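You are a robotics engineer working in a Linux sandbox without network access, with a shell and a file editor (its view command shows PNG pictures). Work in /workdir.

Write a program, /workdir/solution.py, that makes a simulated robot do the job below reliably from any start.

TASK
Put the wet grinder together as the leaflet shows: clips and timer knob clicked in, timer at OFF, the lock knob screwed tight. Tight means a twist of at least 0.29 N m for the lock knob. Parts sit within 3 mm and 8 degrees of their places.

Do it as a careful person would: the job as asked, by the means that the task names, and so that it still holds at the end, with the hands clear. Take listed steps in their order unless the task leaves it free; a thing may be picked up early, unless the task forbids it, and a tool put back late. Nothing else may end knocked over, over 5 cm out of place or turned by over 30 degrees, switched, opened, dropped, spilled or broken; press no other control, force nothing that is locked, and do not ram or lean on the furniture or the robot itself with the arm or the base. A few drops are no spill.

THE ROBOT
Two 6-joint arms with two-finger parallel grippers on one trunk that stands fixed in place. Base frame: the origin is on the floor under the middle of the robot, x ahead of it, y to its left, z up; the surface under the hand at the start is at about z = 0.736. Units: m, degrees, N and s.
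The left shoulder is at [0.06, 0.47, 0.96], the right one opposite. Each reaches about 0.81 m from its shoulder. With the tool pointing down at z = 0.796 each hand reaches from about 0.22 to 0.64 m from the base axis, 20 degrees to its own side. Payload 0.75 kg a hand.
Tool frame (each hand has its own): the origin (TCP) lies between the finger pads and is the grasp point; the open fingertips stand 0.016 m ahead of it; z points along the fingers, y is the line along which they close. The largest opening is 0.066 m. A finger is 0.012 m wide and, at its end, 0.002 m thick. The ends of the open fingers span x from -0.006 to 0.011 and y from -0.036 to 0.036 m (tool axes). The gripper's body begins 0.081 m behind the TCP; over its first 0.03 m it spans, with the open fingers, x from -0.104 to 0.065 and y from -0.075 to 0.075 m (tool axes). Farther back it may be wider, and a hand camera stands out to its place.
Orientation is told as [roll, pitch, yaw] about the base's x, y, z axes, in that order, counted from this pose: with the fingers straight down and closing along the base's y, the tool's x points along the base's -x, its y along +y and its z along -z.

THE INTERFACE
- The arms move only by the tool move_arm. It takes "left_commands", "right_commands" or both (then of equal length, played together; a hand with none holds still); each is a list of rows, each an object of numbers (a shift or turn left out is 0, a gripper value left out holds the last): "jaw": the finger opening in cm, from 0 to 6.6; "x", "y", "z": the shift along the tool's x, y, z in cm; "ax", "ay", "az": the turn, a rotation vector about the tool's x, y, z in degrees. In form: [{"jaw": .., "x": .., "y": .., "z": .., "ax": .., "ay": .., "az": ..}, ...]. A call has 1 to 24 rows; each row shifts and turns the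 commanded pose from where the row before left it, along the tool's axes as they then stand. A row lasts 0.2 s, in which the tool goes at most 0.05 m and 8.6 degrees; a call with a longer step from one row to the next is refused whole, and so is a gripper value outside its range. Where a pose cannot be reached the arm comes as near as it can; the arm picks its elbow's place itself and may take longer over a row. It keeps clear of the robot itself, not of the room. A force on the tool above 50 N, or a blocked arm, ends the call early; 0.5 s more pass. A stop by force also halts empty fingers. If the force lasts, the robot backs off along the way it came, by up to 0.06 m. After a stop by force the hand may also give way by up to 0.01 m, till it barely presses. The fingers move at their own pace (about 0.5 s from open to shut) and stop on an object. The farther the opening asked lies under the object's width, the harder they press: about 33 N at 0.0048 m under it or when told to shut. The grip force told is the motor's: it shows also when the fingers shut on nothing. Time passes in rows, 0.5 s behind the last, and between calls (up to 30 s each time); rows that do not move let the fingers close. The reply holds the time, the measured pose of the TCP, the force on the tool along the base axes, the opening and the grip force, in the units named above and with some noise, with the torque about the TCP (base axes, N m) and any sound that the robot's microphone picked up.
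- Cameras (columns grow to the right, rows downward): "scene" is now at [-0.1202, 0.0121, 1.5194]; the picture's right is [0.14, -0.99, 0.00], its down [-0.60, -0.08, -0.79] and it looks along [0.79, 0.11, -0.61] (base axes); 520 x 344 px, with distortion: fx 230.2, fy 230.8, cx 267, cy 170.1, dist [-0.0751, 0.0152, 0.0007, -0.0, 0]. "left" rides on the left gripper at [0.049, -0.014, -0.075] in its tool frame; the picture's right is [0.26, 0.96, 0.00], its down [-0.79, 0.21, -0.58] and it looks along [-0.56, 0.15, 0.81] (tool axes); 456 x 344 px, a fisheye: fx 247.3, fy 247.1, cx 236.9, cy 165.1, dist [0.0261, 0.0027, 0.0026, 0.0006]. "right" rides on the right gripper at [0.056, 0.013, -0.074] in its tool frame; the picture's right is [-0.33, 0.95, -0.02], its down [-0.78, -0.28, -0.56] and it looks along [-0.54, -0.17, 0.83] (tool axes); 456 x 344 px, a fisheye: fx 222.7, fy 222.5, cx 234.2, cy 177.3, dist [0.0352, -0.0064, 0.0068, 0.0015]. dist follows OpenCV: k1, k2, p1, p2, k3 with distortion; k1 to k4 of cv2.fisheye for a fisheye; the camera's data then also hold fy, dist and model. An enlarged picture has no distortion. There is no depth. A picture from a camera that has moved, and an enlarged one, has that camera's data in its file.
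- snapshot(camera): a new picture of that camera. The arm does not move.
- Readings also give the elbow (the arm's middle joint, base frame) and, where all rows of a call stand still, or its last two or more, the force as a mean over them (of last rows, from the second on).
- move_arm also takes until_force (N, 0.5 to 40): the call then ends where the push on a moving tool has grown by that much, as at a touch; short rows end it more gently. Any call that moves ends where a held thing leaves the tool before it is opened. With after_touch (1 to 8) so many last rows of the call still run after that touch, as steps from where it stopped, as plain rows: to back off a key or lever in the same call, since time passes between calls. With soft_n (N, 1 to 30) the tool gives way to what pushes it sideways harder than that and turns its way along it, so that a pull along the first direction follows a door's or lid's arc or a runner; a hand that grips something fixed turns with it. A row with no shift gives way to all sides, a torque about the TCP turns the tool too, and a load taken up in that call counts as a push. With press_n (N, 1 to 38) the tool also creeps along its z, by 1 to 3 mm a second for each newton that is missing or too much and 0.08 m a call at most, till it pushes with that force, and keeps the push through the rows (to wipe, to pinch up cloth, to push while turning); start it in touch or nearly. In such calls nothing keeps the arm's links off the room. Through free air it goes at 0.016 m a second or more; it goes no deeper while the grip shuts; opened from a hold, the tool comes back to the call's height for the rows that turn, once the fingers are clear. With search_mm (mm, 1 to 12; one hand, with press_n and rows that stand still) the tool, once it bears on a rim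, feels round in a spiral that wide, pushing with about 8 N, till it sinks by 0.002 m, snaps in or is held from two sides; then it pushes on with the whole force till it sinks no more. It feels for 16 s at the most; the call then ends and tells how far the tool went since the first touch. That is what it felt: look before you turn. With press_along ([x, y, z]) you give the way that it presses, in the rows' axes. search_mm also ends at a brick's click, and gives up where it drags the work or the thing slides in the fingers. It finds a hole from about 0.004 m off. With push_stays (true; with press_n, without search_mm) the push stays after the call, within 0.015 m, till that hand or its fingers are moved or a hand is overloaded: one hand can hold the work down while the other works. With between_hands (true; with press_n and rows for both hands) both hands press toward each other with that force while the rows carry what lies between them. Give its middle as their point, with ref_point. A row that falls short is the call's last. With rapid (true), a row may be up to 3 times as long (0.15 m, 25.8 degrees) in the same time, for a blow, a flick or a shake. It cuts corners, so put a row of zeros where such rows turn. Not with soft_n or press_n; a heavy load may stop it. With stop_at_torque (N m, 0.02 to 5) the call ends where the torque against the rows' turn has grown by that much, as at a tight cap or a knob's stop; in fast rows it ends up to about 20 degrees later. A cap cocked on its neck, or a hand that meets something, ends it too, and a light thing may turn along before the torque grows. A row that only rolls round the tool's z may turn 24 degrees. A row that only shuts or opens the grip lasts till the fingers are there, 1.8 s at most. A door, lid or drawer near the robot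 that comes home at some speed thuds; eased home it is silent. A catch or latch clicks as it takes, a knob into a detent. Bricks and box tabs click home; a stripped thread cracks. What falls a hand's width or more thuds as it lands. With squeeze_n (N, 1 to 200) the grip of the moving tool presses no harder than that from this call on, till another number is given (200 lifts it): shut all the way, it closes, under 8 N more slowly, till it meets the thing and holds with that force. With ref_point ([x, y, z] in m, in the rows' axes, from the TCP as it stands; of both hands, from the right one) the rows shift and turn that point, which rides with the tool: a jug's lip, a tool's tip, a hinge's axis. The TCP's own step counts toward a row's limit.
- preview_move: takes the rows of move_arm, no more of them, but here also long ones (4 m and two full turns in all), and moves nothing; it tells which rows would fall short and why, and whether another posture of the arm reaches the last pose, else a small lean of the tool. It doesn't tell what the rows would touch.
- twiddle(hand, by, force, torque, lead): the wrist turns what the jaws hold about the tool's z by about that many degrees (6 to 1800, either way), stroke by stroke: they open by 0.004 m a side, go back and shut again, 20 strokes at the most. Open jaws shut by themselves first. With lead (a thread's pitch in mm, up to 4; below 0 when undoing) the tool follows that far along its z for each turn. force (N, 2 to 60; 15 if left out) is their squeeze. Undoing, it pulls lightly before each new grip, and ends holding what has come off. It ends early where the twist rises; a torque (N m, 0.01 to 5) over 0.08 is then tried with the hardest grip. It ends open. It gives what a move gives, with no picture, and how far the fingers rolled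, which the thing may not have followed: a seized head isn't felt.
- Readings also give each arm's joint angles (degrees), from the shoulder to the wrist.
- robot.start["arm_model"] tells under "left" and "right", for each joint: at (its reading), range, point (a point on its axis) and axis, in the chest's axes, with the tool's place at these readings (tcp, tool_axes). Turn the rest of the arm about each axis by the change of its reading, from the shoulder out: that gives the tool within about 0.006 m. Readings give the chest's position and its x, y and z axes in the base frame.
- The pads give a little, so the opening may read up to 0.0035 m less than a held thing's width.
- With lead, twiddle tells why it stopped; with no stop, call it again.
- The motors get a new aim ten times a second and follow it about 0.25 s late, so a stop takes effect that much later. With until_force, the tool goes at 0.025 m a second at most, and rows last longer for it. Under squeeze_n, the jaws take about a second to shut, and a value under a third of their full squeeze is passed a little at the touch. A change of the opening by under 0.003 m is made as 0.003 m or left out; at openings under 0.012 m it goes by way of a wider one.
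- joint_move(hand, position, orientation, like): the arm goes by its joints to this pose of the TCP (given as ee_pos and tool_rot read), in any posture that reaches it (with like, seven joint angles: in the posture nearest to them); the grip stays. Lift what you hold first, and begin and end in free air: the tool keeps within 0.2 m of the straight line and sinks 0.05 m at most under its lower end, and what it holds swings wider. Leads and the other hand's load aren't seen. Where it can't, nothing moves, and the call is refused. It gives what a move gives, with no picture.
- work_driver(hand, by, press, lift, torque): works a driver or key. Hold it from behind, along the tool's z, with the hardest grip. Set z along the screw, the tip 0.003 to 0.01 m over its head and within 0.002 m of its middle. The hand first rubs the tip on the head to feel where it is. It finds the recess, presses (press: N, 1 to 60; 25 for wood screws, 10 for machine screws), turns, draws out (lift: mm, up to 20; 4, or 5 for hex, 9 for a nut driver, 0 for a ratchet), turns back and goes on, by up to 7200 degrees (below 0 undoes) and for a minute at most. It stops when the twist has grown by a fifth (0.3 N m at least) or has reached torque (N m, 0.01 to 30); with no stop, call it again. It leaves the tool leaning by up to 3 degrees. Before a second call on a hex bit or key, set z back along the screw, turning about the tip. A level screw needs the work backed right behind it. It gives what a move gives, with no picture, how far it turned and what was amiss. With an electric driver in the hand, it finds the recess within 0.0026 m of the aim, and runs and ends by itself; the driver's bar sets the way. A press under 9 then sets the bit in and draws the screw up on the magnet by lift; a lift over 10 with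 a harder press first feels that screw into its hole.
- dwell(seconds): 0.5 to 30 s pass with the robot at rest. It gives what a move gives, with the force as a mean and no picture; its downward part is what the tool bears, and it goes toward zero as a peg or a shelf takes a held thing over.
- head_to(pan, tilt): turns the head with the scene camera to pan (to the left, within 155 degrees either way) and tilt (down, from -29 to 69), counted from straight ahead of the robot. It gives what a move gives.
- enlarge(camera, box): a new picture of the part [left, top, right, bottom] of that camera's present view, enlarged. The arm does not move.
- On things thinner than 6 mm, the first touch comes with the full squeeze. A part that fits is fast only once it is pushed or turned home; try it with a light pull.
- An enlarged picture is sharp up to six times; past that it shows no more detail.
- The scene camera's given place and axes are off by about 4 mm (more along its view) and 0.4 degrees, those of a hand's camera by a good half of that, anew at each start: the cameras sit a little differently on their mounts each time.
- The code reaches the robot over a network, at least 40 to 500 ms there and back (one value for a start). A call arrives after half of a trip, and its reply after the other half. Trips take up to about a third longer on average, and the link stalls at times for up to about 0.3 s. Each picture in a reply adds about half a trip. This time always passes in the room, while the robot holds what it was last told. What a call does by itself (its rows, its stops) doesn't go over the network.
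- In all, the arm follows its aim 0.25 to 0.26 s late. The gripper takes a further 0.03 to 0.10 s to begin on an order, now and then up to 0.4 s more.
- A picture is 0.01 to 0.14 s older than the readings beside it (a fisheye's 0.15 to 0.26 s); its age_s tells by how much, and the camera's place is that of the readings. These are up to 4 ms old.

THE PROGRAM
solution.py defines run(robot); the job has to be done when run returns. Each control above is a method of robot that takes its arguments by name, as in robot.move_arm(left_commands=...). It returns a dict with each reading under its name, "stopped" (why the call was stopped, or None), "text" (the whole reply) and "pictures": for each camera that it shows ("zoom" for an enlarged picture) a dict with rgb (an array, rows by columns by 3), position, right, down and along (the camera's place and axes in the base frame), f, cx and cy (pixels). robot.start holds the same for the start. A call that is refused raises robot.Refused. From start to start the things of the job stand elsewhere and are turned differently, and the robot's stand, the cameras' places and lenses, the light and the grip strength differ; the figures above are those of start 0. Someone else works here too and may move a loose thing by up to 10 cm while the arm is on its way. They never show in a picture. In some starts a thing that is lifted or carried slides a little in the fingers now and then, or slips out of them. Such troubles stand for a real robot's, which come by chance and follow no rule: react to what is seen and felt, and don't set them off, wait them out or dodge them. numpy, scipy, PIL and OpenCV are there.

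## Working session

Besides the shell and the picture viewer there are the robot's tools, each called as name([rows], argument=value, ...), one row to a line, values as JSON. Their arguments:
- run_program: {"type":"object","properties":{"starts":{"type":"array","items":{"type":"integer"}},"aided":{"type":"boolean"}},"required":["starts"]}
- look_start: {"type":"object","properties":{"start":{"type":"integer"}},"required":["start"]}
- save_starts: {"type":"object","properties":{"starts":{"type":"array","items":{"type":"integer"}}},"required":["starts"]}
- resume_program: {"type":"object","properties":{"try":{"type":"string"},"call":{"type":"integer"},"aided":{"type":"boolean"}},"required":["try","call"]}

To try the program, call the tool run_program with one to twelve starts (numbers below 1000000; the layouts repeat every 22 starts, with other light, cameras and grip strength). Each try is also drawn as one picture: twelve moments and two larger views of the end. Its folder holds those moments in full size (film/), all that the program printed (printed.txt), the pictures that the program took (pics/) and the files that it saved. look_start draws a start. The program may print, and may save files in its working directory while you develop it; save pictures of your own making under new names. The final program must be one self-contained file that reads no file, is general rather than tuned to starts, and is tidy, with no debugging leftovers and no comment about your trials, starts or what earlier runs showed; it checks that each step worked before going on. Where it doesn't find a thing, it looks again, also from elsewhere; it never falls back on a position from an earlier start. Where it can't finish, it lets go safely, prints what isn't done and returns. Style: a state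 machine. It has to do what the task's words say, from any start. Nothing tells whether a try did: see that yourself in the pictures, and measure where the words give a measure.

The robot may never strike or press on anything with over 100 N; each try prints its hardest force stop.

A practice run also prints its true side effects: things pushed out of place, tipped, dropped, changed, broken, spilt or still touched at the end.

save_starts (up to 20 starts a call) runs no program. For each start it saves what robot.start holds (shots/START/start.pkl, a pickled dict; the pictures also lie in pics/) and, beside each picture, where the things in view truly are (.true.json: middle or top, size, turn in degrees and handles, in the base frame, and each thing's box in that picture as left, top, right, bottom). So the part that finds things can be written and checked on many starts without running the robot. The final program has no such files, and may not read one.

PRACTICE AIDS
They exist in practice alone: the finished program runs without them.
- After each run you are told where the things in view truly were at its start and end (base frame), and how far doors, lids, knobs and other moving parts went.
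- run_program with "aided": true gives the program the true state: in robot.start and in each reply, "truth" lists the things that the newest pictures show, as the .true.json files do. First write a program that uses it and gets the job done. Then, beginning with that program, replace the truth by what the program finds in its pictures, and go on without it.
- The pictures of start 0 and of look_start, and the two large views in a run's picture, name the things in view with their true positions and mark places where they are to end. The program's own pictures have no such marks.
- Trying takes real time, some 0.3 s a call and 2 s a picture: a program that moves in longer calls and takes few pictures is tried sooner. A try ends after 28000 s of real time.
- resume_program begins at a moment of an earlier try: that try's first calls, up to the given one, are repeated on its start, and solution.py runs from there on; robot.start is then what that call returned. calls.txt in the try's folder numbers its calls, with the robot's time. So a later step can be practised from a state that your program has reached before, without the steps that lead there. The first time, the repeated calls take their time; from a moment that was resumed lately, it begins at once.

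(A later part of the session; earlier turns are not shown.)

```bash
cd /workdir && cat src/40_arm.py src/60_planner.py
```

```text
# ---------------------------------------------------------------- the arms

class Trouble(Exception):
    """A step did not work."""


UPPER_ARM = np.array([0.05955, 0, 0.3])
FOREARM, WRIST = 0.3, 0.1997
LOWEST = np.array([-150, -100, 26, -165, 11, -170]) * DEG  # the wrist stays bent: straight, it may flip
HIGHEST = np.array([150, 68, 150, 165, 122, 170]) * DEG
STIFFNESS = 4.6 / DEG  # N m per radian, in every joint
GENTLE = np.array([1.2, 0.65, 1.0, 3.0, 2.0, 3.0]) * DEG  # the joints' steps per row under a heavy load
HEAVY = 0.6  # kg
FINGERS_DOWN = np.diag([-1.0, 1.0, -1.0])


def tool_pose(p, heading, tilt):
    return pose(p, rot_z(heading) @ rot_y(np.pi - tilt))


def forward(q):
    """The tool's pose from the shoulder, and the twists that the joints give it."""
    waist = rot_z(q[0])
    elbow = waist @ rot_y(q[1]) @ UPPER_ARM
    forearm = waist @ rot_y(q[1] + q[2]) @ rot_z(q[3])
    wrist = elbow + FOREARM * forearm[:, 2]
    R = forearm @ rot_y(q[4]) @ rot_z(q[5])
    p = wrist + WRIST * R[:, 2]
    axes = np.array([UP, waist[:, 1], waist[:, 1], forearm[:, 2], forearm[:, 1], R[:, 2]])
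    pivots = np.array([0 * p, 0 * p, elbow, wrist, wrist, wrist])
    return pose(p, R), np.vstack([np.cross(axes, p - pivots).T, axes.T])


def backward(T):
    """Joint angles for any number of tool poses from the shoulder."""
    x, y, z = np.moveaxis(T[..., :3, 3] - WRIST * T[..., :3, 2], -1, 0)
    upper, kink = np.linalg.norm(UPPER_ARM), np.arctan2(UPPER_ARM[0], UPPER_ARM[2])
    bend = np.arccos(np.clip((x * x + y * y + z * z - upper ** 2 - FOREARM ** 2) / (2 * upper * FOREARM), -1, 1))
    q1, q3 = np.arctan2(y, x), bend + kink
    q2 = np.arctan2(np.hypot(x, y), z) - np.arctan2(FOREARM * np.sin(bend), upper + FOREARM * np.cos(bend)) - kink
    c1, s1, c3, s3 = (f(a)[..., None] for a in (q1, q2 + q3) for f in (np.cos, np.sin))
    out, side, up = c1 * T[..., 0, :] + s1 * T[..., 1, :], c1 * T[..., 1, :] - s1 * T[..., 0, :], T[..., 2, :]
    under, along = c3 * out - s3 * up, s3 * out + c3 * up
    q4, q6 = np.arctan2(side[..., 2], under[..., 2]), np.arctan2(along[..., 1], -along[..., 0])
    return np.stack([q1, q2, q3, q4, np.arccos(np.clip(along[..., 2], -1, 1)), q6], -1)


def leeway(q):
    """How far the nearest joint is from the end of its range."""
    return np.minimum(q - LOWEST, HIGHEST - q).min(-1)


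def sag(q, way):
    """How far the soft joints come to rest from their aim after moving the given way."""
    weight = 6.1 * np.sin(q[1] + 11.2 * DEG) + 3.7 * np.sin(q[1] + q[2]) + 0.2
    friction = np.array([0.1, 0.7 + 0.06 * weight, 0.5, 0.15, 0.25, 0.15])
    return (np.array([0, 0.22 * weight - 0.95, 0.45, 0, 0.35, 0]) - way * friction) * DEG


def eased(count):
    """Shares of a way for so many rows, slower at both ends."""
    pace = np.minimum(np.minimum(np.arange(count), np.arange(count)[::-1]) + 1, 2.5)
    return np.cumsum(pace) / pace.sum()


class Links(Frame):
    """The arm from shoulder to tool. Its unknowns are the joints' offsets and their give under load."""
    size = 9

    def __init__(self, parent):
        super().__init__(parent=parent)
        self.errors = np.zeros(self.size)
        self.read(np.zeros(6), 0.0)

    @staticmethod
    def bending(q, load):
        """What each unknown adds to the joint angles."""
        levers = -forward(q)[1][2]
        torque = 9.8 * load * levers + [0, 14, 11, 0, 3.5, 0] * levers - [0, 6, 4, 0, 0, 0]
        return np.c_[np.eye(6), np.diag(torque)[:, [1, 2, 4]]]

    def read(self, q, load):
        self.q, self.effect = q, self.bending(q, load)
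        self.nudge(0)

    def basis(self):
        return self.twists

    def nudge(self, change):
        self.errors = self.errors + change
        self.T, twists = forward(self.q + self.effect @ self.errors)
        self.twists = twists @ self.effect


class Arm:
    """One arm: where its hand truly is, and moves that allow for its soft joints."""

    def __init__(self, robot, side, belief):
        self.robot, self.side, self.belief = robot, side, belief
        self.sign = 1 if side == "left" else -1
        self.root = pose((0.06, self.sign * 0.47, 0.96))
        self.shoulder, self.tool, self.hand, self.grip, self.camera = (Frame() for _ in range(5))
        self.links = Links(self.shoulder)
        mount = inverse(self.told_pose(robot.start)) @ camera_pose(robot.start["pictures"][side])
        belief.put(self.shoulder, None, self.root, spread(2.5, 0.2))
        belief.loosen(self.links, np.array([1.0, 1.0, 1.0, 2.0, 2.0, 2.0, 0.1, 0.1, 0.4]) * DEG)
        belief.put(self.tool, self.links, np.eye(4), spread(1.5, (0.7, 0.7, 2.0)))
        belief.put(self.hand, self.tool, np.eye(4), spread(0.5, 0.12))
        belief.put(self.grip, self.hand, pose(FINGERTIP), spread(0, 0))
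        belief.put(self.camera, self.hand, mount, spread(2.3, 0.23))
        self.fingers = [Body(FINGERS[s], parent=self.hand) for s in (-1, 1)]
        self.palm = Body(palm_shape(mount[:3, 3]), parent=self.hand)
        self.held = None
        self.aim = None  # the pose that the robot was last told, while that is known exactly
        self.bias = np.zeros((3, 6))  # what the joints sag beyond the rule, by their way: none, up, down
        self.take(robot.start)

    # readings

    def told_pose(self, reply):
        R = Rotation.from_euler("xyz", reply[self.side + "_tool_rot"], degrees=True).as_matrix()
        return pose(reply[self.side + "_ee_pos"], R @ FINGERS_DOWN)

    @property
    def load(self):
        return self.held.mass if self.held else 0.0

    def take(self, reply):
        q = np.radians(reply[self.side + "_joint angles"])[[0, 1, 3, 4, 5, 6]]
        q[[0, 3, 5]] *= -self.sign
        T, twists = forward(q)
        scaled = twists / spread(1, 1)[:, None]
        miss = difference(self.told_pose(reply), self.root @ T) / spread(1, 1)
        self.q = q + np.linalg.solve(scaled.T @ scaled + np.eye(6) / DEG ** 2, scaled.T @ miss)
        keep = np.exp(-np.abs(self.q - self.links.q).max() / (15 * DEG))
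        self.links.read(self.q, self.load)
        self.hand.T = nudged(np.eye(4), keep * difference(self.hand.T, np.eye(4)))
        self.belief.loosen(self.hand, spread(0.6, 0.15) * (1 + self.load) * np.sqrt(1 - keep ** 2), keep)
        self.reply, self.width = reply, reply[self.side + "_gripper_width"]
        self.force = np.array(reply[self.side + "_contact_force"])
        for finger, s in zip(self.fingers, (-1, 1)):
            finger.T = pose((0, s * self.width / 2, 0))

    def joints(self, poses):
        """The joint readings at which the hand truly has these poses."""
        T = inverse(self.shoulder.T) @ poses @ inverse(self.tool.T @ self.hand.T)
        q = backward(T)
        return q - (self.links.bending(q, self.load) if q.ndim == 1 else self.links.effect) @ self.links.errors

    def pose_at(self, q):
        return self.shoulder.T @ forward(q + self.links.effect @ self.links.errors)[0] @ self.tool.T @ self.hand.T

    def leaned(self, T):
        """The pose, leaned about the fingertips toward the shoulder as far as the arm's length demands."""
        tip = apply(T, FINGERTIP)
        lean = about(tip, cv2.Rodrigues(0.5 * DEG * unit(np.cross(tip - self.root[:3, 3], UP)))[0])
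        for _ in range(60):
            if self.joints(T)[2] > LOWEST[2]:
                break
            T = lean @ T
        return T

    # commands

    def jump(self, q):
        """Goes to a posture by a move that tells the robot its aim anew."""
        aim = self.root @ forward(q)[0]
        angles = Rotation.from_matrix(aim[:3, :3] @ FINGERS_DOWN).as_euler("xyz", degrees=True)
        like = np.degrees(np.insert(q * [-self.sign, 1, 1, -self.sign, 1, -self.sign], 2, 0))
        self.take(self.robot.joint_move(hand=self.side, position=aim[:3, 3].tolist(), orientation=angles.tolist(),
                                        like=like.tolist()))
        self.aim = aim
        self.check_stop()

    def check_stop(self):
        if self.reply["stopped"] or "out of reach" in self.reply["text"]:
            self.aim = None
            raise Trouble(f"the {self.side} arm was stopped: {self.reply['stopped'] or 'out of reach'}")

    def rows_to(self, aim, least):
        twist = difference(aim, self.aim)
        count = int(max(np.linalg.norm(twist[:3]) / 0.049, np.linalg.norm(twist[3:]) / (8.5 * DEG), least)) + 1
        rows = []
        for _ in range(count):
            step = self.aim[:3, :3].T @ twist.reshape(2, 3).T / count
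            rows.append(dict(zip(("x", "y", "z", "ax", "ay", "az"), np.r_[step[:, 0] * 100, step[:, 1] / DEG].tolist())))
            self.aim = nudged(self.aim, twist / count)
        return rows

    def send(self, rows, **how):
        self.heard = ""
        for first in range(0, len(rows), 24):
            self.take(self.robot.move_arm(**{self.side + "_commands": rows[first:first + 24]}, **how))
            self.heard += self.reply["text"]
            self.check_stop()

    def aim_for(self, q, way, force=0.0):
        torque = forward(q)[1][:3].T @ (force + 9.8 * self.load * UP)
        return q - sag(q, way) - self.bias[way, range(6)] + (torque + 0.16 * way * np.abs(torque)) / STIFFNESS

    def follow(self, postures, force=0.0, jaw=None, jaw_row=0, free=True, gentle=False, **how):
        """Goes through joint postures, one for each row, pushing with a force on top of carrying the load.

        Where the way was free, the miss at its end corrects later moves.
        """
        rows, last, way = [], self.q, np.zeros(6, int)
        if self.aim is None:
            self.jump(self.aim_for(last, way))
        for q, push in zip(postures, np.broadcast_to(force, (len(postures), 3))):
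            moving = np.abs(q - last) > np.array([0.03, 0.08, 0.08, 0.15, 0.1, 0.2]) * DEG
            least = np.abs((q - last) / GENTLE).max() * (gentle or self.load > HEAVY)
            way, last = np.where(moving, np.sign(q - last).astype(int), way), np.where(moving, q, last)
            rows += self.rows_to(self.root @ forward(self.aim_for(q, way, push))[0], least)
        if jaw is not None:
            rows[jaw_row]["jaw"] = float(np.clip(jaw * 100, 0, 6.6))
        self.send(rows, **how)
        if free:
            miss = np.clip(self.q - postures[-1], -0.6 * DEG, 0.6 * DEG)
            self.bias += 0.25 * miss * np.where(np.array([0, 1, -1])[:, None] == way, 1, 0.4)

    def line(self, goal, step):
        """Postures along the straight way of the hand to a pose."""
        twist = difference(goal, self.hand.world)
        count = int(max(np.linalg.norm(twist[:3]) / step, np.linalg.norm(twist[3:]) / (6 * DEG)) + 1.9)
        return np.array([self.joints(nudged(self.hand.world, share * twist)) for share in eased(count)])

    def slide(self, goal, step=12 * MM, **how):
        self.trace(self.line(goal, step), **how)

    def trace(self, postures, **how):
        if leeway(postures).min() < -3 * DEG or np.abs(np.diff(np.vstack([self.q, postures]), axis=0)).max() > 1.5:
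            raise Trouble(f"the {self.side} arm does not reach that far")
        self.follow(postures, **how)

    def push(self, goal, force, step, **how):
        """Moves in touch with something; a stop by force only ends the move."""
        postures = self.line(goal, step) if np.shape(goal) == (4, 4) else goal
        try:
            self.trace(postures, force=force, free=False, **how)
        except Trouble as trouble:
            note(str(trouble)[:80])
            if self.aim is not None:
                raise

    def relax(self, **how):
        self.follow(np.array([self.q] * 2), free=False, **how)

    def set_jaw(self, width, **how):
        self.send([{"jaw": float(np.clip(width * 100, 0, 6.6))}], **how)

    def cloud(self, width):
        """Points on the hand at an opening, and the room that each needs."""
        points = np.vstack([FINGERS[s].cloud(5 * MM) + [0, s * width / 2, 0] for s in (-1, 1)]
                           + [self.palm.shape.cloud(11 * MM)])
        return points, MM + 0.1 * (FINGERTIP[2] - points[:, 2])


# ---------------------------------------------------------------- planning holds and ways

PICK_GAP, RELEASE_GAP = 14 * MM, 7 * MM  # how much wider than a part the fingers open
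HOVER = 35 * MM


def distances(points, obstacles, limit):
    low, high = (f(points.reshape(-1, 3), axis=0) for f in (np.min, np.max))
    near = [body for body in obstacles
            if np.linalg.norm(body.middle - np.clip(body.middle, low, high)) < 1.1 * body.shape.reach + limit]
    return np.min([np.full(points.shape[:-1], limit)] + [body.distance(points, limit) for body in near], axis=0)


def strain(arm, poses, mass):
    """How awkward hand poses are for an arm; infinite where it does not reach them."""
    q = arm.joints(poses)
    _, _, elbow, roll, pitch, spin = np.moveaxis(np.abs(q) / DEG, -1, 0)
    cost = (0.5 * (np.maximum(52 + 10 * mass - elbow, 0) / 20) ** 2 + mass * (np.maximum(56 - elbow, 0) / 10) ** 2
            + 0.2 * (roll / 70) ** 2 + 0.2 * (np.maximum(28 - pitch, 0) / 8) ** 2 + 0.25 * (spin / 140) ** 4)
    return np.where(leeway(q) > 1.5 * DEG, cost, np.inf)


def crowding(arm, T, opening, obstacles, most=5 * MM, least=0.6):
    """How tight it is around the hand in a pose; infinite where it would touch something."""
    points, need = arm.cloud(min(opening, WIDEST))
    shafts = [apply(inverse(T), body.point(SHAFT)) for body in obstacles if body.name == "base"]
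    room = min([2] + [(arm.palm.shape.distance(shaft).min() - 3 * MM) / most for shaft in shafts])
    for some in (slice(None, None, 12), slice(None)):
        room = min(room, (distances(apply(T, points[some]), obstacles, 15 * MM) / np.minimum(need[some], most)).min())
        if room < least:
            return np.inf
    return 1.5 * (2 - room) ** 3


class Options:
    """The poses in which a hand can hold a part that stands somewhere, by hold and by like turn of the part.

    With a hub, the place may first be spun about it to where the arm reaches it better.
    """
    least = 0.6  # the share of the room needed around the hand below which an option is ruled out

    def __init__(self, arm, part, where, grips, widths, extra, rise, obstacles, hub=None):
        self.arm, self.widths, self.obstacles = arm, widths, obstacles
        self.poses = (where @ part.sized(part.kind.alike))[None] @ grips[:, None]
        slant = self.poses[..., 2, 1]
        self.cost = np.where((self.poses[..., 2, 2] < 0.05) & (np.abs(slant) < 0.6), extra[:, None] + (slant / 0.3) ** 2, np.inf)
        fair = np.isfinite(self.cost)
        spins, costs = np.zeros(1) if hub is None else np.arange(-180, 180, 15) * DEG, []
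        for spin in spins:
            poses = about(hub, rot_z(spin)) @ self.poses[fair] if spin else self.poses[fair]
            costs.append(bool(spin) + 0.5 * abs(spin) + sum(strain(arm, pose(z * UP) @ poses, part.mass) for z in (0, rise)))
        self.spins = np.zeros(fair.shape)
        self.spins[fair] = spins[np.argmin(costs, axis=0)]
        self.cost[fair] += np.min(costs, axis=0)
        self.checked = np.isinf(self.cost)

    def best(self, hold=None):
        """The cost, the hold and the pose of the best option; the room is checked only as far as is needed."""
        while True:
            h = self.cost.min(1).argmin() if hold is None else hold
            index = h, self.cost[h].argmin()
            if self.checked[index]:
                return self.cost[index], h, self.poses[index]
            self.cost[index] += crowding(self.arm, self.poses[index], self.widths[h], self.obstacles, least=self.least)
            self.checked[index] = True

    def favour(self, other, weight):
        """Prefers, for each hold, the poses in which the wrist stands as in the other's best."""
        best = other.poses[range(len(other.cost)), other.cost.argmin(1)]
        self.cost += weight * ((self.arm.joints(self.poses) - self.arm.joints(best[:, None]))[..., [3, 5]] ** 2).sum(-1)

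    def by_hold(self):
        return np.array([self.best(h)[0] for h in range(len(self.cost))])


class Plan:
    """Which arm takes a part in which hold, where it sets it down on the way, and how far the cradle is spun for it."""

    def __init__(self, cost, arm, part, hold, hand, stopover=None, spin=0.0):
        self.cost, self.arm, self.part, self.stopover, self.spin = cost, arm, part, stopover, spin
        self.width = part.kind.holds[hold].width * part.scale
        self.grip = inverse(part.world) @ hand


class Planner:
    def __init__(self, scene):
        self.scene = scene
        self.uneven = []  # places on the boards where nothing should be set down
        self.fouling = {}  # by arm and kind: how near the hand comes to the part itself in each hold

    def rise(self, part):
        """How high over its seat a part is free to move sideways."""
        bottom = apply(part.seat.world, part.cloud())[:, 2].min()
        rim = self.scene.drum.point(self.scene.drum.shape.top * UP)[2] if "cradle" in (part.name, part.kind.on) else 0
        return max(part.entry, rim - bottom) + 10 * MM

    def options(self, arm, part, where, gap, rise, extra, hub=None):
        grips = part.sized([hold.T for hold in part.kind.holds])
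        grips[:, :3, 3] += (part.scale - 1) * grips[:, :3, :3] @ FINGERTIP
        widths = [hold.width * part.scale + gap for hold in part.kind.holds]
        if (arm, part.kind) not in self.fouling:
            self.fouling[arm, part.kind] = np.array([crowding(arm, part.world @ T, width - gap + PICK_GAP, [part], 2.5 * MM)
                                                     for T, width in zip(grips, widths)])
        return Options(arm, part, where, grips, widths, extra + self.fouling[arm, part.kind], rise,
                       self.scene.obstacles(part), hub)

    def plan(self, part):
        """The easiest way to bring a part to its seat, or None."""
        arms, own = self.scene.arms, np.array([hold.cost for hold in part.kind.holds])
        take = {arm: self.options(arm, part, part.world, PICK_GAP, HOVER, 0 * own) for arm in arms}
        hub = self.scene.base.at if part.kind.on == "cradle" else None
        seat, plans = {}, []
        for arm in arms:
            options = self.options(arm, part, part.seat.world, RELEASE_GAP, part.entry + 7 * MM, own, hub)
            seat[arm] = options.by_hold()
            take[arm].favour(options, 0.3 * part.mass)
            costs = take[arm].by_hold() + seat[arm]
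            h = costs.argmin()
            plans.append(Plan(costs[h], arm, part, *take[arm].best(h)[1:], spin=options.spins[h, options.cost[h].argmin()]))
        best, detour = min(plans, key=lambda plan: plan.cost), 5.0
        if best.cost > detour + min(costs.min() for costs in seat.values()):
            legs = []
            for extra, where in self.stopovers(part):
                down = [self.options(arm, part, where, RELEASE_GAP, HOVER, take[arm].cost.min(1) + extra + detour)
                        for arm in arms if np.isfinite(take[arm].cost).any()]
                up = [self.options(arm, part, where, PICK_GAP, HOVER, seat[arm]) for arm in arms if np.isfinite(seat[arm]).any()]
                legs += [(a.cost.min() + b.cost.min(), a, b, where) for a in down for b in up
                         if a.cost.min() + b.cost.min() < best.cost]
            for bound, down, up, where in sorted(legs, key=lambda leg: leg[0]):
                if bound > best.cost - 0.5:
                    break
                if down.cost.min() + up.best()[0] < best.cost and down.best()[0] + up.best()[0] < best.cost:
                    best = Plan(down.best()[0] + up.best()[0], down.arm, part, *take[down.arm].best(down.best()[1])[1:], where)
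        return best if np.isfinite(best.cost) else None

    def stopovers(self, part):
        """Free places on the boards and along the rim of the base where a part can lie for a new hold, with a cost."""
        scene, base = self.scene, self.scene.base
        radius = np.linalg.norm(part.shape.half[:2])
        top = base.shape.solids[0].corners
        middle, half = (top.max(0) + top.min(0)) / 2, np.ptp(top, axis=0) / 2 - radius - 10 * MM
        rim = [middle + half * (x, y, 0) for s in (-1, 1) for t in np.linspace(-0.85, 0.85, 7) for x, y in ((s, t), (t, s))]
        spots = scene.ground(np.vstack([base.point(rim), GRID[::8, ::8].reshape(-1, 3)]), part)
        around = scene.ground(spots[:, None] + (radius + 4 * MM) * Round.spokes(1, 0.7), part)
        free = distances(spots + 8 * MM * UP, scene.known(part, base), 0.1) > radius + 8 * MM
        free &= (np.ptp(around[..., 2], axis=1) < MM) & (spots[:, 2] > scene.table.at[2] + MM)
        for point in self.uneven + [base.at]:
            free &= np.linalg.norm((spots - point)[:, :2], axis=1) > radius + 0.06
        far = np.max([np.linalg.norm((spots - arm.root[:3, 3])[:, :2], axis=1) for arm in scene.arms], axis=0)
        on_base = np.arange(len(spots)) < len(rim)
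        chosen = np.flatnonzero(free)[np.argsort((far - on_base)[free])][:(free & on_base).sum() + 16]
        rest = part.kind.rests[1 if part.name == "clip" else 0]
        return [(1.0 * (on_base[k] and part.name == "stone"), part.resting(spots[k], rot_z(yaw * DEG) @ rest))
                for k in chosen for yaw in np.arange(0, part.kind.period(rest), 20)]

    def placing(self, arm, part, where, rise):
        """The best pose of the hand for setting down the part as it now holds it."""
        options = Options(arm, part, where, arm.hand.seen_from(part)[None], [arm.width + RELEASE_GAP], np.zeros(1), rise,
                          self.scene.obstacles(part))
        options.least = -0.5
        cost, _, T = options.best()
        if np.isinf(cost):
            raise Trouble(f"the {part.name} cannot be set down as it lies in the hand")
        return T

    # turning things on the shaft

    @staticmethod
    def arc(arm, T, hub, angle):
        """How a hand that holds something as in T best turns it about the vertical: a cost, where it starts, how far it gets."""
        step = np.copysign(5 * DEG, angle)
        ring = np.array([about(hub, rot_z(k * step)) for k in range(144)]) @ T
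        costs = strain(arm, ring, 0)
        costs[1:][np.abs(np.diff(arm.joints(ring), axis=0)).max(1) > 15 * DEG] = np.inf
        for count in range(min(int(angle / step) + 1, 60), 0, -1):
            worst = np.lib.stride_tricks.sliding_window_view(costs, count + 1).max(1)
            if worst.min() < 0.75:
                return worst.min(), ring[worst.argmin()], step * min(angle / step, count)
        return np.inf, T, 0.0

    def stroke(self, part, angle, busy):
        """The plan for taking a part that sits on the shaft so as to turn it by as much of an angle as can be."""
        plans = []
        for arm in self.scene.arms:
            options = self.options(arm, part, part.world, PICK_GAP, 0, np.array([hold.cost for hold in part.kind.holds]))
            for h in np.unique(options.poses[:, 0, 2, 0].round(1), return_index=True)[1]:
                cost, T, spin = self.arc(arm, options.poses[h, 0], part.at, angle)
                cost += part.kind.holds[h].cost + 0.5 * (arm is not busy) + 2 * abs(angle) / max(abs(spin), DEG)
                cost += crowding(arm, T, options.widths[h], self.scene.obstacles()) + strain(arm, shifted(T, HOVER * UP), 0)
                plans.append(Plan(cost, arm, part, h, T, spin=spin))
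        best = min(plans, key=lambda plan: plan.cost)
        if np.isinf(best.cost):
            raise Trouble(f"no hand can turn the {part.name}")
        return best

    # ways through free air

    @staticmethod
    def ladder(arm, q, ceiling):
        """Postures that raise the hand step by step, drawing it in where the arm does not reach."""
        rungs, T = [q], arm.pose_at(q)
        while T[2, 3] < ceiling:
            T = arm.leaned(shifted(T, 15 * MM * UP))
            for _ in range(12):
                q = arm.joints(T)
                if q[4] >= min(18 * DEG, rungs[0][4]) and abs(q[3] - rungs[-1][3]) < 15 * DEG:
                    break
                T = pose(T[:3, 3], arm.pose_at(np.r_[q[:3], rungs[-1][3:]])[:3, :3])
            if leeway(q) < -2 * DEG:
                break
            rungs.append(q)
        return np.array(rungs)

    @staticmethod
    def paced(corners, pace):
        """Postures, one for each row, along a line of postures."""
        corners = np.vstack([np.linspace(a, b, int(np.abs(b - a).max() / 0.1) + 2)[:-1]
                             for a, b in zip(corners, corners[1:])] + [corners[-1:]])
        poses = [forward(q)[0] for q in corners]
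        steps = np.array([difference(b, a) for a, b in zip(poses, poses[1:])])
        rows = np.max([np.linalg.norm(steps[:, :3], axis=1) / 0.042, np.linalg.norm(steps[:, 3:], axis=1) / (7.8 * DEG),
                       np.abs(np.diff(corners, axis=0)).max(1) / (14 * DEG)], axis=0) / pace
        way = np.r_[0, np.cumsum(rows + 1e-6)]
        return np.array([np.interp(eased(int(way[-1]) + 3) * way[-1], way, joint) for joint in corners.T]).T

    def route(self, arm, goal):
        """Postures that lead the hand, with what it holds, over everything to a pose."""
        points, obstacles = arm.cloud(WIDEST if arm.held is None else arm.width)[0][::3], self.scene.obstacles(arm.held)
        if arm.held:
            points = np.vstack([points, apply(arm.held.seen_from(arm.hand), arm.held.cloud())])
        if leeway(arm.joints(goal)) < -2 * DEG:
            raise Trouble(f"the {arm.side} arm does not reach that far")
        ladders = [self.ladder(arm, q, self.scene.table.at[2] + 0.36) for q in (arm.q, arm.joints(goal))]
        heights = [np.array([arm.pose_at(q)[2, 3] for q in ladder]) for ladder in ladders]
        best = (-np.inf, 0, 0)
        for level in np.arange(min(h[0] for h in heights), max(h[-1] for h in heights) + 0.02, 0.02):
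            i, j = (min((h < level).sum(), len(h) - 1) for h in heights)
            a, b = ladders[0][i], ladders[1][j]
            room = min(distances(apply(arm.pose_at(q), points), obstacles, 20 * MM).min()
                       for q in np.linspace(a, b, int(np.abs((b - a) * [3, 3, 2, 1, 1, 0.5]).max() / 0.1) + 2))
            best = max(best, (room - 0.01 * level, i, j))
            if room >= min(16 * MM, 0.1 * np.abs(b - a).max()):
                break
        _, i, j = best
        if arm.load < HEAVY:
            return self.paced(np.vstack([ladders[0][:i + 1], ladders[1][j::-1]]), 0.6 if arm.load > 0.2 else 1.0)
        way = self.paced(np.vstack([ladders[0][:i + 1], self.stair(ladders[0][i], ladders[1][j], ladders[1][0])]), 0.5)
        return np.array([self.levelled(arm, q, goal) for q in way])

    @staticmethod
    def stair(start, above, goal):
        """A way outward that first raises the forearm and then lowers the whole arm, which strains it least."""
        foot = start + (above - start) * np.clip((start[2] - 70 * DEG) / max(start[2] - above[2], DEG), 0, 1)
        top = goal.copy()
        top[1:3] = np.minimum(foot, goal)[1:3] - 0.6 * DEG
        top[4] += (goal - top).sum()
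        return foot, top, goal

    @staticmethod
    def levelled(arm, q, goal):
        """The posture with the wrist set so that the hand leans as much as at its goal and a load stays level."""
        T = arm.pose_at(q)
        upright = cv2.Rodrigues(np.cross(T[:3, :3] @ goal[2, :3], UP))[0]
        return np.r_[q[:3], arm.joints(about(apply(T, -WRIST * UP), upright) @ T)[3:]]
```

```bash
cd /workdir && cat src/50_scene.py; cat dev/dbg.py dev/hook.py dev/off.py tools/l.sh tools/build.py tools/f.py
```

```text
# ---------------------------------------------------------------- finding things

CELL = 4 * MM
GRID = np.stack(np.meshgrid(np.arange(0.18, 0.92, CELL), np.arange(-0.64, 0.64, CELL), 0.0, indexing="ij"), -1)[:, :, 0]
CUBE = np.array([(x, y, z) for x in (-1, 1) for y in (-1, 1) for z in (-1, 1)])


class Palette:
    """Sorts colours by their log ratios of red and of blue to green."""
    NAMES = ("wood", "table", "grey", "yellow", "red", "blue", "green")

    def __init__(self):
        self.centres = np.array([(0.23, -0.45), (-0.16, -0.16), (0.03, -0.08), (0.27, -1.15), (0.85, -0.25),
                                 (-0.42, 0.38), (-0.46, -0.55)])
        self.widths = np.array([(0.07, 0.1), (0.06, 0.08), (0.06, 0.08), (0.1, 0.3), (0.25, 0.3), (0.2, 0.2), (0.15, 0.15)])
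        self.wood_light = 165.0

    def classify(self, rgb):
        tone = np.log(rgb + 5)
        hue = tone[..., [0, 2]] - tone[..., 1:2]
        odds = np.exp(-0.5 * (((hue[..., None, :] - self.centres) / self.widths) ** 2).sum(-1)) / self.widths.prod(1)
        return hue, odds / (odds.sum(-1, keepdims=True) + 1e-9)

    def adapt(self, rgb):
        """Takes on the light and the colour cast of a picture of the table."""
        rgb = rgb[rgb.max(-1) > 70]
        for _ in range(3):
            hue, shares = self.classify(rgb)
            for k in range(3):
                self.centres[k] = np.average(hue, axis=0, weights=shares[:, k] + 1e-9)
        self.wood_light = np.average(rgb.max(-1), weights=shares[:, 0] + 1e-9)

    def share(self, colour, rgb):
        shares = self.classify(rgb)[1]
        low, high = {"dark": (-1, 0.55), "grey": (0.2, 1.1), "white": (0.62, 9)}.get(colour, (None, None))
        if low is None:
            return shares[..., self.NAMES.index(colour)]
        light = rgb.max(-1) / self.wood_light
        return shares[..., 2] * np.clip(0.5 + 4 * np.minimum(light - low, high - light), 0, 1)


class Eye:
    """A camera that takes whole and enlarged pictures."""

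    def __init__(self, robot, name, camera):
        self.robot, self.name, self.camera = robot, name, camera
        self.lens = View(robot.start["pictures"][name], camera)

    def whole(self):
        return View(self.robot.snapshot(camera=self.name)["pictures"][self.name], self.camera)

    def zoom(self, points):
        uv = self.lens.project(points)
        low = np.clip(uv.min(0), 0, self.lens.size - 30)
        high = np.clip(uv.max(0), low + 30, self.lens.size)
        reply = self.robot.enlarge(camera=self.name, box=np.r_[low, high].tolist())
        return View(reply["pictures"]["zoom"], self.camera)

    def close_up(self, point, radius):
        return self.zoom(point + radius * (CUBE * [1, 1, 0]) @ self.camera.world[:3, :3].T)


class Scene:
    """Where the table, the boards and the parts are."""

    def __init__(self, robot, belief, arms):
        self.robot, self.belief, self.arms = robot, belief, arms
        self.parts = [Part(kind) for kind in catalogue() for _ in range(max(1, len(kind.seats)))]
        self.base, self.drum, self.cradle = (self.named(name)[0] for name in ("base", "drum", "cradle"))
        self.table = Body(Shape(box(100, 1200, -900, 900, -200, 0, drawn=False)))
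        belief.put(self.table, None, pose((0, 0, 0.74)), spread((0, 0, 8), 0))
        self.deck = Body(DECK)
        self.boards = []
        self.front = None  # the table's near edge, as a line that gives x for y
        self.palette = Palette()
        self.head = Eye(robot, "scene", Frame())
        self.eyes = {arm: Eye(robot, arm.side, arm.camera) for arm in arms}

    def named(self, name):
        return [part for part in self.parts if part.name == name]

    def known(self, *without):
        return [part for part in self.parts if part.found and part not in without]

    def screens(self):
        """All that can stand in the way of a look."""
        return self.known() + [body for arm in self.arms for body in arm.fingers]

    def obstacles(self, *without):
        return self.known(*without) + self.boards + [self.table, self.deck]

    def supports(self, part):
        """What the part can lie on, from the table up, each with its height."""
        tops = [(self.table, 0)] + [(board, BOARD) for board in self.boards]
        tops += [(body, top) for body, top in ((self.base, BASE_TOP), (self.drum, DRUM_FLOOR)) if body in self.known(part)]
        return [(body, body.point(top * MM * UP)[2]) for body, top in tops]

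    def ground(self, points, part=None):
        """The points let down onto what is under them."""
        points = np.array(points, float)
        for body, height in self.supports(part):
            points[body.distance(points * [1, 1, 0] + (height - 4 * MM) * UP, 5 * MM) < 3 * MM, 2] = height
        return points

    def grounded(self, part, T, eye):
        """A pose moved along the line of sight onto the highest support that is then under it."""
        middle, bottom = apply(T, part.shape.middle), apply(T, part.cloud())[:, 2].min()
        for _, height in self.supports(part)[::-1]:
            shift = (middle - eye) * (height - bottom) / (middle - eye)[2]
            if abs(self.ground([middle + shift], part)[0, 2] - height) < MM:
                break
        return shifted(T, shift)

    # the table and the boards

    def overview(self):
        return self.head.zoom(GRID[[0, -1]][:, [0, 160, -1]].reshape(-1, 3) + (self.table.at[2] + 0.02) * UP)

    def survey(self):
        self.robot.head_to(pan=0, tilt=47)
        told = camera_pose(self.robot.snapshot(camera="scene")["pictures"]["scene"])
        self.belief.put(self.head.camera, None, told, spread(5, 0.4))
        wide = self.overview()
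        self.palette.adapt(sample(wide.rgb, wide.project(self.ground(GRID[30:140, 40:-40]))))
        self.map_table(wide)
        self.search(self.head, wide)
        self.map_table(wide)

    def map_table(self, view):
        level = GRID + self.table.at[2] * UP
        rgb = sample(view.rgb, view.project(level))
        green = self.palette.share("table", rgb) > 0.5
        green &= rgb[..., 1] > 0.62 * np.median(rgb[green, 1])
        green = cv2.morphologyEx(green.astype(np.uint8), cv2.MORPH_OPEN, np.ones((2, 7)))
        self.table_area = cv2.fillConvexPoly(0 * green, cv2.convexHull(cv2.findNonZero(green)), 1) > 0
        y, x = GRID[0, 60:-60, 1], GRID[self.table_area.argmax(0)[60:-60], 0, 0]
        self.front = np.polyfit(y, x, 1)

        wood = self.palette.share("wood", sample(view.rgb, view.project(level + BOARD * MM * UP))) > 0.5
        wood = cv2.morphologyEx((wood & self.table_area).astype(np.uint8), cv2.MORPH_OPEN, np.ones((3, 3)))
        self.boards = []
        for side in (-1, 1):
            cells = GRID[(wood > 0) & (side * (GRID[..., 1] - self.corridor(wood)) > 0)]
            if len(cells) > 300:
                corners = cv2.boxPoints(cv2.minAreaRect(np.float32(cells[:, :2] / MM)))
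                shape = Shape(Block([(x, y, z) for x, y in corners for z in (0, BOARD)], drawn=False))
                self.boards.append(Body(shape, parent=self.table))

    @staticmethod
    def corridor(wood):
        """The y that parts the wood into a left and a right board."""
        y, split = GRID[wood > 0, 1], 0.0
        for _ in range(5):
            if y.min() < split < y.max():
                split = (np.percentile(y[y < split], 90) + np.percentile(y[y > split], 10)) / 2
        return split

    # parts

    def unexplained(self, part, view):
        """The ground's cells, and those in front of which is something unknown and not much larger than the part."""
        ground = self.ground(GRID, part) + 3 * MM * UP
        rgb = sample(view.rgb, view.project(ground))
        strange = self.palette.share("wood", rgb) + self.palette.share("table", rgb) < 0.7
        strange[strange] = view.unhidden(ground[strange], self.screens())
        if part.shape.reach < 0.12:
            large = cv2.blur(np.float32(strange & (ground[..., 2] < self.table.at[2] + 0.02)), (20, 20)) > 0.85
            strange &= cv2.dilate(np.uint8(large), np.ones((23, 23))) == 0
        return ground, strange & self.table_area

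    def candidates(self, part, view):
        """Spots of the ground, best first, over which a patch has the part's colour and size."""
        ground, strange = self.unexplained(part, view)
        share = self.palette.share(part.kind.colour, sample(view.rgb, view.project(ground))) * strange
        width = np.sqrt(part.shape.half[0] * part.shape.half[1]) / CELL
        patch = cv2.GaussianBlur(share, (0, 0), 0.6 * width) - 0.8 * cv2.GaussianBlur(share, (0, 0), 1.5 * width)
        peaks = (patch == cv2.dilate(patch, np.ones((5, 5)))) & (patch > max(0.03, 0.2 * patch.max()))
        spots = ground[peaks][np.argsort(-patch[peaks])[:5]] - 3 * MM * UP
        sight = view.camera.at - spots
        return spots + sight * [1, 1, 0] / sight[:, 2:] * min(part.shape.half.min(), BASE_TOP * MM)

    def guesses(self, part, view, spot):
        """Poses near a spot, best first, in which the part's outline meets edges."""
        pixel, reach, scored = view.pixel_size(spot), part.shape.reach, []
        blur = float(np.clip(round(0.03 * reach / pixel), 1, 5))
        for rest in part.kind.rests:
            for yaw in np.arange(0, part.kind.period(rest), 6 if reach > 0.08 else 12):
                part.T = part.resting(spot, rot_z(yaw * DEG) @ rest)
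                _, uv, normals = view.outline(part, self.known(), 2 * blur + 1)
                if len(uv) > 10:
                    shift, score = view.best_shift(uv, normals, int((8 * MM + 0.4 * reach) / pixel), blur)
                    moved = view.project(part.middle + np.diag([MM, MM, 0]))
                    by = np.linalg.solve((moved[:2] - moved[2]).T / MM, shift)
                    scored.append((score, shifted(part.T, np.r_[by, 0])))
        best = []
        for score, T in sorted(scored, key=lambda entry: -entry[0]):
            if all(np.linalg.norm(difference(T, other)[3:]) > 40 * DEG for other in best):
                best.append(T)
        return [self.grounded(part, T, view.camera.at) for T in best[:3]]

    def try_pose(self, part, view, T):
        """Fits the part from a pose on the ground; gives how well edges and colour bear it out."""
        around = self.ground(apply(T, part.shape.middle) + 6 * MM * CUBE, part)[:, 2]
        rise = 6 if np.ptp(around) > MM else 1.5 if part.name == "stone" else 0.4
        self.belief.put(part, self.table, inverse(self.table.T) @ T, spread((20, 20, rise), (0.3, 0.3, 15)))
        match, = self.belief.fit([(view, part)], self.screens(), (9, 6, 4, 3, 2)[2 * (part.shape.reach < 0.08):])
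        points, eye = part.cloud() / part.scale, part.local(view.camera.at)
        points = part.point(points[~part.shape.hides(points + MM * unit(eye - points), eye)])
        uv = view.project(points[view.unhidden(points, self.screens())])
        colour = self.palette.share(part.kind.colour, sample(view.rgb, uv)).sum() / (len(uv) + 1)
        return match.score * match.count / (match.count + 4) * min(1.0, colour / 0.4, self.apart(part, view) / 0.4)

    def apart(self, part, view):
        """The share of the ground around a part that shows bare, as it does not around a picture of the part."""
        ring = self.ground(part.middle + (part.shape.reach + 4 * MM) * Round.spokes(1, 0.15), part)
        ring = ring[view.unhidden(ring + MM * UP, self.screens() + [part])]
        rgb = sample(view.rgb, view.project(ring))
        bare = self.palette.share("wood", rgb) + self.palette.share("table", rgb)
        return np.maximum(bare, ring[:, 2] > self.table.at[2] + 0.02).sum() / (len(ring) + 0.1)

    def search(self, eye, wide):
        """Looks for all the parts that are missing."""
        views = []
        for part in sorted((p for p in self.parts if not p.found), key=lambda p: -p.shape.reach):
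            best, reach = (0.44, None, None), part.shape.reach
            for spot in self.candidates(part, wide):
                middle = spot + part.shape.half[2] * UP
                radius = max(1.15 * reach, 0.15 * np.linalg.norm(middle - eye.camera.at))
                view = next((v for v, r in views if r < 1.4 * radius
                             and v.shows(v.project(middle), 1.1 * reach / v.pixel_size(middle))), None)
                if view is None:
                    view = eye.close_up(middle, radius)
                    views.append((view, radius))
                part.parent, part.scale = None, self.belief.scale
                for T in self.guesses(part, view, spot):
                    memory = self.belief.remember()
                    best = max(best, (self.try_pose(part, view, T), view, T), key=lambda entry: entry[0])
                    self.belief.recall(memory)
                if best[0] > 0.55:
                    break
            if best[1]:
                self.try_pose(part, *best[1:])
                self.read_mark(part, best[1])
                part.found = True

    def read_mark(self, part, view):
        """Turns the timer knob round if its white mark shows on the other half of its fin."""
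        if part.name == "timer knob":
            points = part.point([(s * x * MM, 0, 24.6 * MM) for s in (1, -1) for x in range(5, 12)])
            if view.unhidden(points, self.screens()).all() and unit(part.local(view.camera.at))[2] > 0.4:
                ahead, behind = sample(view.rgb, view.project(points))[:, 1].reshape(2, -1).mean(1)
                if behind > 1.25 * ahead:
                    part.T = part.T @ pose(R=rot_z(np.pi))

    # looking from a hand

    def calibrate_camera(self, arm):
        """Finds how the camera sits on its hand from where it shows the fingers."""
        view = self.eyes[arm].lens
        start = self.belief.sweep(view, arm.fingers, arm.fingers)
        self.belief.fit([(view, finger) for finger in arm.fingers], arm.fingers, (6, 4, 3, 2, 1.5), start)

    def look(self, arm, lead=(), view=None):
        """Updates the belief from a picture of a hand's camera; gives the matches by body."""
        view = view or self.eyes[arm].whole()
        groups = [[part for part in lead if (part is arm.held) == held] for held in (False, True)]
        matches = self.belief.observe(view, self.known(), self.screens(), groups)
        if sum(match.count * (match.score - 0.45) for match in matches.values()) > 0:
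            for part, match in matches.items():
                if part.parent is self.table and part is not self.base and match.count > 20 and match.score < 0.6 * SEEN:
                    part.found = False
        return matches
class Proxy:
    def __init__(s,robot): s.r=robot;s.n=0;s.t=0;s.truth=None;s.log=[]
    def __getstate__(s): return dict(n=s.n,t=s.t,truth=None,log=[])
    def __setstate__(s,d): s.__dict__.update(d)
    def __getattr__(s,k):
        a=getattr(s.__dict__['r'],k)
        if k in('start','Refused'): return a
        def f(**kw):
            s.n+=1;r=a(**kw);s.t=r.get('time_s',s.t)
            if r.get('pictures'): s.truth=r.get('truth')
            s.log.append((s.n,k,kw,{x:y for x,y in r.items() if x!='pictures'}))
            x=[l for l in r['text'].splitlines() if any(w in l.lower() for w in('sound','heard','click','thud','crack'))]
            if x: note('SOUND',x)
            return r
        return f
PX=None;LOGF=None;NP=[0];JOB=None
def note(*w):
    print('%d %.0fs'%(PX.n,PX.t),*[np.round(x,1 if np.abs(x).max()>.9 else 3).tolist() if isinstance(x,(np.ndarray,float)) else x for x in w],file=LOGF,flush=True)
_ob=Belief.observe
def _observe(self,view,bodies,others,*a,**k):
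    m=_ob(self,view,bodies,others,*a,**k);p=JOB.todo[0] if JOB.todo else None
    cv2.imwrite('v%03d.jpg'%PX.n,overlay(view,list(m)+(JOB.arm.fingers if JOB.arm else []),others,label=' '*22+'%s %s'%(JOB.now,p and p.name)))
    pickle.dump(dict(raw=view.raw,lens={k:v for k,v in vars(view).items() if k in('focus','centre','lens','dist')},cam=view.camera.world,scale=self.scale,truth=PX.truth,state=JOB.now,side=JOB.arm and JOB.arm.side,hand=JOB.arm and JOB.arm.hand.world,width=JOB.arm and JOB.arm.width,
        bodies=[(JOB.scene.parts.index(b),b.name,b.world,getattr(b.parent,'name','grip'),m[b].score if b in m else None) for b in bodies]),open('w%03d.pkl'%PX.n,'wb'))
    s=' '.join('%s:%.2f/%d'%(b.name[:4],x.score,x.count) for b,x in m.items() if b in(p,JOB.scene.base,JOB.scene.cradle) or x.score<.4)
    e=''
    for b in m:
        T=[b.middle-t['centre'] for t in PX.truth or [] if TRUE.get(t['name'])==b.name]
        if T and b in(p,JOB.scene.base): e+=' %s%s'%(b.name[:4],(min(T,key=np.linalg.norm)*1000).round(1).tolist())
    note('  look',len(m),s,e);return m
Belief.observe=_observe
class Done(Exception): pass
def tr(name,near):
    return min([t for t in PX.truth if TRUE.get(t['name'])==name],key=lambda t:np.linalg.norm(near-t['centre']))
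def save(self,name):
    class Pk(pickle.Pickler):
        def persistent_id(s,o):
            if isinstance(o,type) and globals().get(o.__name__) is o and o.__module__==Job.__module__: return o.__name__
            return SHAPES.get(id(o))
    with open('ck_%03d_%s_%s.pkl'%(PX.n,self.now,name.split()[0]),'wb') as f: Pk(f).dump(self)
def _step(self,state):
    self.now=state.__name__;name=self.todo[0].name if self.todo else '-'
    note('==',self.now,name,'cpu %.0f'%time.process_time())
    save(self,name)
    if STOP(self.now,name): raise Done
    try: return state()
    except Trouble as t: note('TROUBLE',t);raise
Job.step=_step
View.__getstate__=lambda s:{k:v for k,v in vars(s).items() if k not in('rgb','tone','fields','raw')}
KINDS=catalogue();catalogue=lambda:KINDS
SHAPES={**{id(k):('kind',i) for i,k in enumerate(KINDS)},**{id(k.shape):('shape',i) for i,k in enumerate(KINDS)},**{id(v):('finger',i) for i,v in FINGERS.items()}}
STOP=lambda state,part:False
RESUME=None;AFTER=None
def unpickle(path):
    class Up(pickle.Unpickler):
        def persistent_load(s,i): return globals()[i] if isinstance(i,str) else FINGERS[i[1]] if i[0]=='finger' else KINDS[i[1]] if i[0]=='kind' else KINDS[i[1]].shape
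    return Up(open(path,'rb')).load()
def run(robot):
    global PX,LOGF,JOB
    LOGF=open('log.txt','w')
    try:
        if RESUME and robot.start.get('time_s',1)>0:
            JOB=unpickle(RESUME);PX=JOB.robot;PX.r=robot
            AFTER(JOB) if AFTER else JOB.run(getattr(JOB,JOB.now))
        else:
            PX=Proxy(robot);JOB=Job(PX);JOB.run()
    except Done: pass
    except Exception: print(traceback.format_exc()[-900:])
    save(JOB,'END');pickle.dump(PX.log,open('calls.pkl','wb'));print('left:',[p.name for p in JOB.todo][:1])
import pickle,time,os,sys,traceback
np.set_printoptions(suppress=True,linewidth=200,precision=3)
def overlay(view,bodies,others,k=1.5,label=''):
    im=cv2.resize(cv2.cvtColor(view.raw,cv2.COLOR_RGB2BGR),None,fx=k,fy=k,interpolation=cv2.INTER_CUBIC)
    for b in bodies:
        _,uv,n=view.outline(b,others,gap=2.5)
        if len(uv):
            for p,s in zip((uv+.5)*k-.5,view.agreement(uv,n)): cv2.circle(im,(int(p[0]*8),int(p[1]*8)),6,(0,255,0) if s>.3 else (255,0,255),-1,cv2.LINE_AA,3)
    cv2.putText(im,label,(2,14),0,.5,(0,0,0),3);cv2.putText(im,label,(2,14),0,.5,(0,255,255))
    return im
_vi=View.__init__
def _vinit(self,picture,camera): _vi(self,picture,camera);self.raw=np.asarray(picture['rgb'],np.uint8)
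View.__init__=_vinit
TRUE={'grinder motor base':'base','drive coupling':'coupling','grinder drum':'drum','seal collar':'collar','roller cradle':'cradle','roller stone':'stone','batter wiper':'wiper','thrust washer':'washer','drum cover':'cover','axle clip':'clip','lock knob':'lock knob','timer knob':'timer knob','pressure sleeve':'sleeve'}
import glob
for f in sorted(glob.glob('/workdir/src/*.py'))+['/workdir/dev/hook.py','/workdir/dev/dbg.py']: exec(compile(open(f).read(),f,'exec'))
def note(*w): print(*w)
def ck(run,n): return unpickle(sorted(glob.glob('/workdir/runs/%s/ck_%s*'%(run,n)))[-1])
# compact log of a run (default: newest)
for d in $(ls -d /workdir/runs/${1:-$(ls /workdir/runs | tail -1 | cut -c1-3)}*); do echo "## $(basename $d)"; grep -v "${2:-==\|look\|align\|width\|press\|at grip\|mass}" $d/log.txt | cut -c1-${3:-130}; done
import glob,sys
s=''.join(open(f).read() for f in sorted(glob.glob('/workdir/src/*.py')))
for f in sys.argv[1:]: s+='\n\n'+open(f).read()
open('/workdir/solution.py','w').write(s)
compile(s,'solution.py','exec');print(len(s.splitlines()),'lines')
import pickle,sys,glob
d=sorted(glob.glob('/workdir/runs/'+sys.argv[1]+'*'))[-1];a,b=int(sys.argv[2]),int(sys.argv[3])
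for n,k,kw,r in pickle.load(open(d+'/calls.pkl','rb')):
    if a<=n<=b and k not in('snapshot','enlarge'):
        s=kw.get('hand') or ('left' if 'left_commands' in kw else 'right')
        print(n,k[:5],s[0],len(kw.get(s+'_commands',[])),r[s+'_ee_pos'],'F',r[s+'_contact_force'],'M',r[s+'_moment'],'q',[round(x) for i,x in enumerate(r[s+'_joint angles']) if i!=2],r[s+'_gripper_width'],(r['stopped'] or '')[11:70])
```

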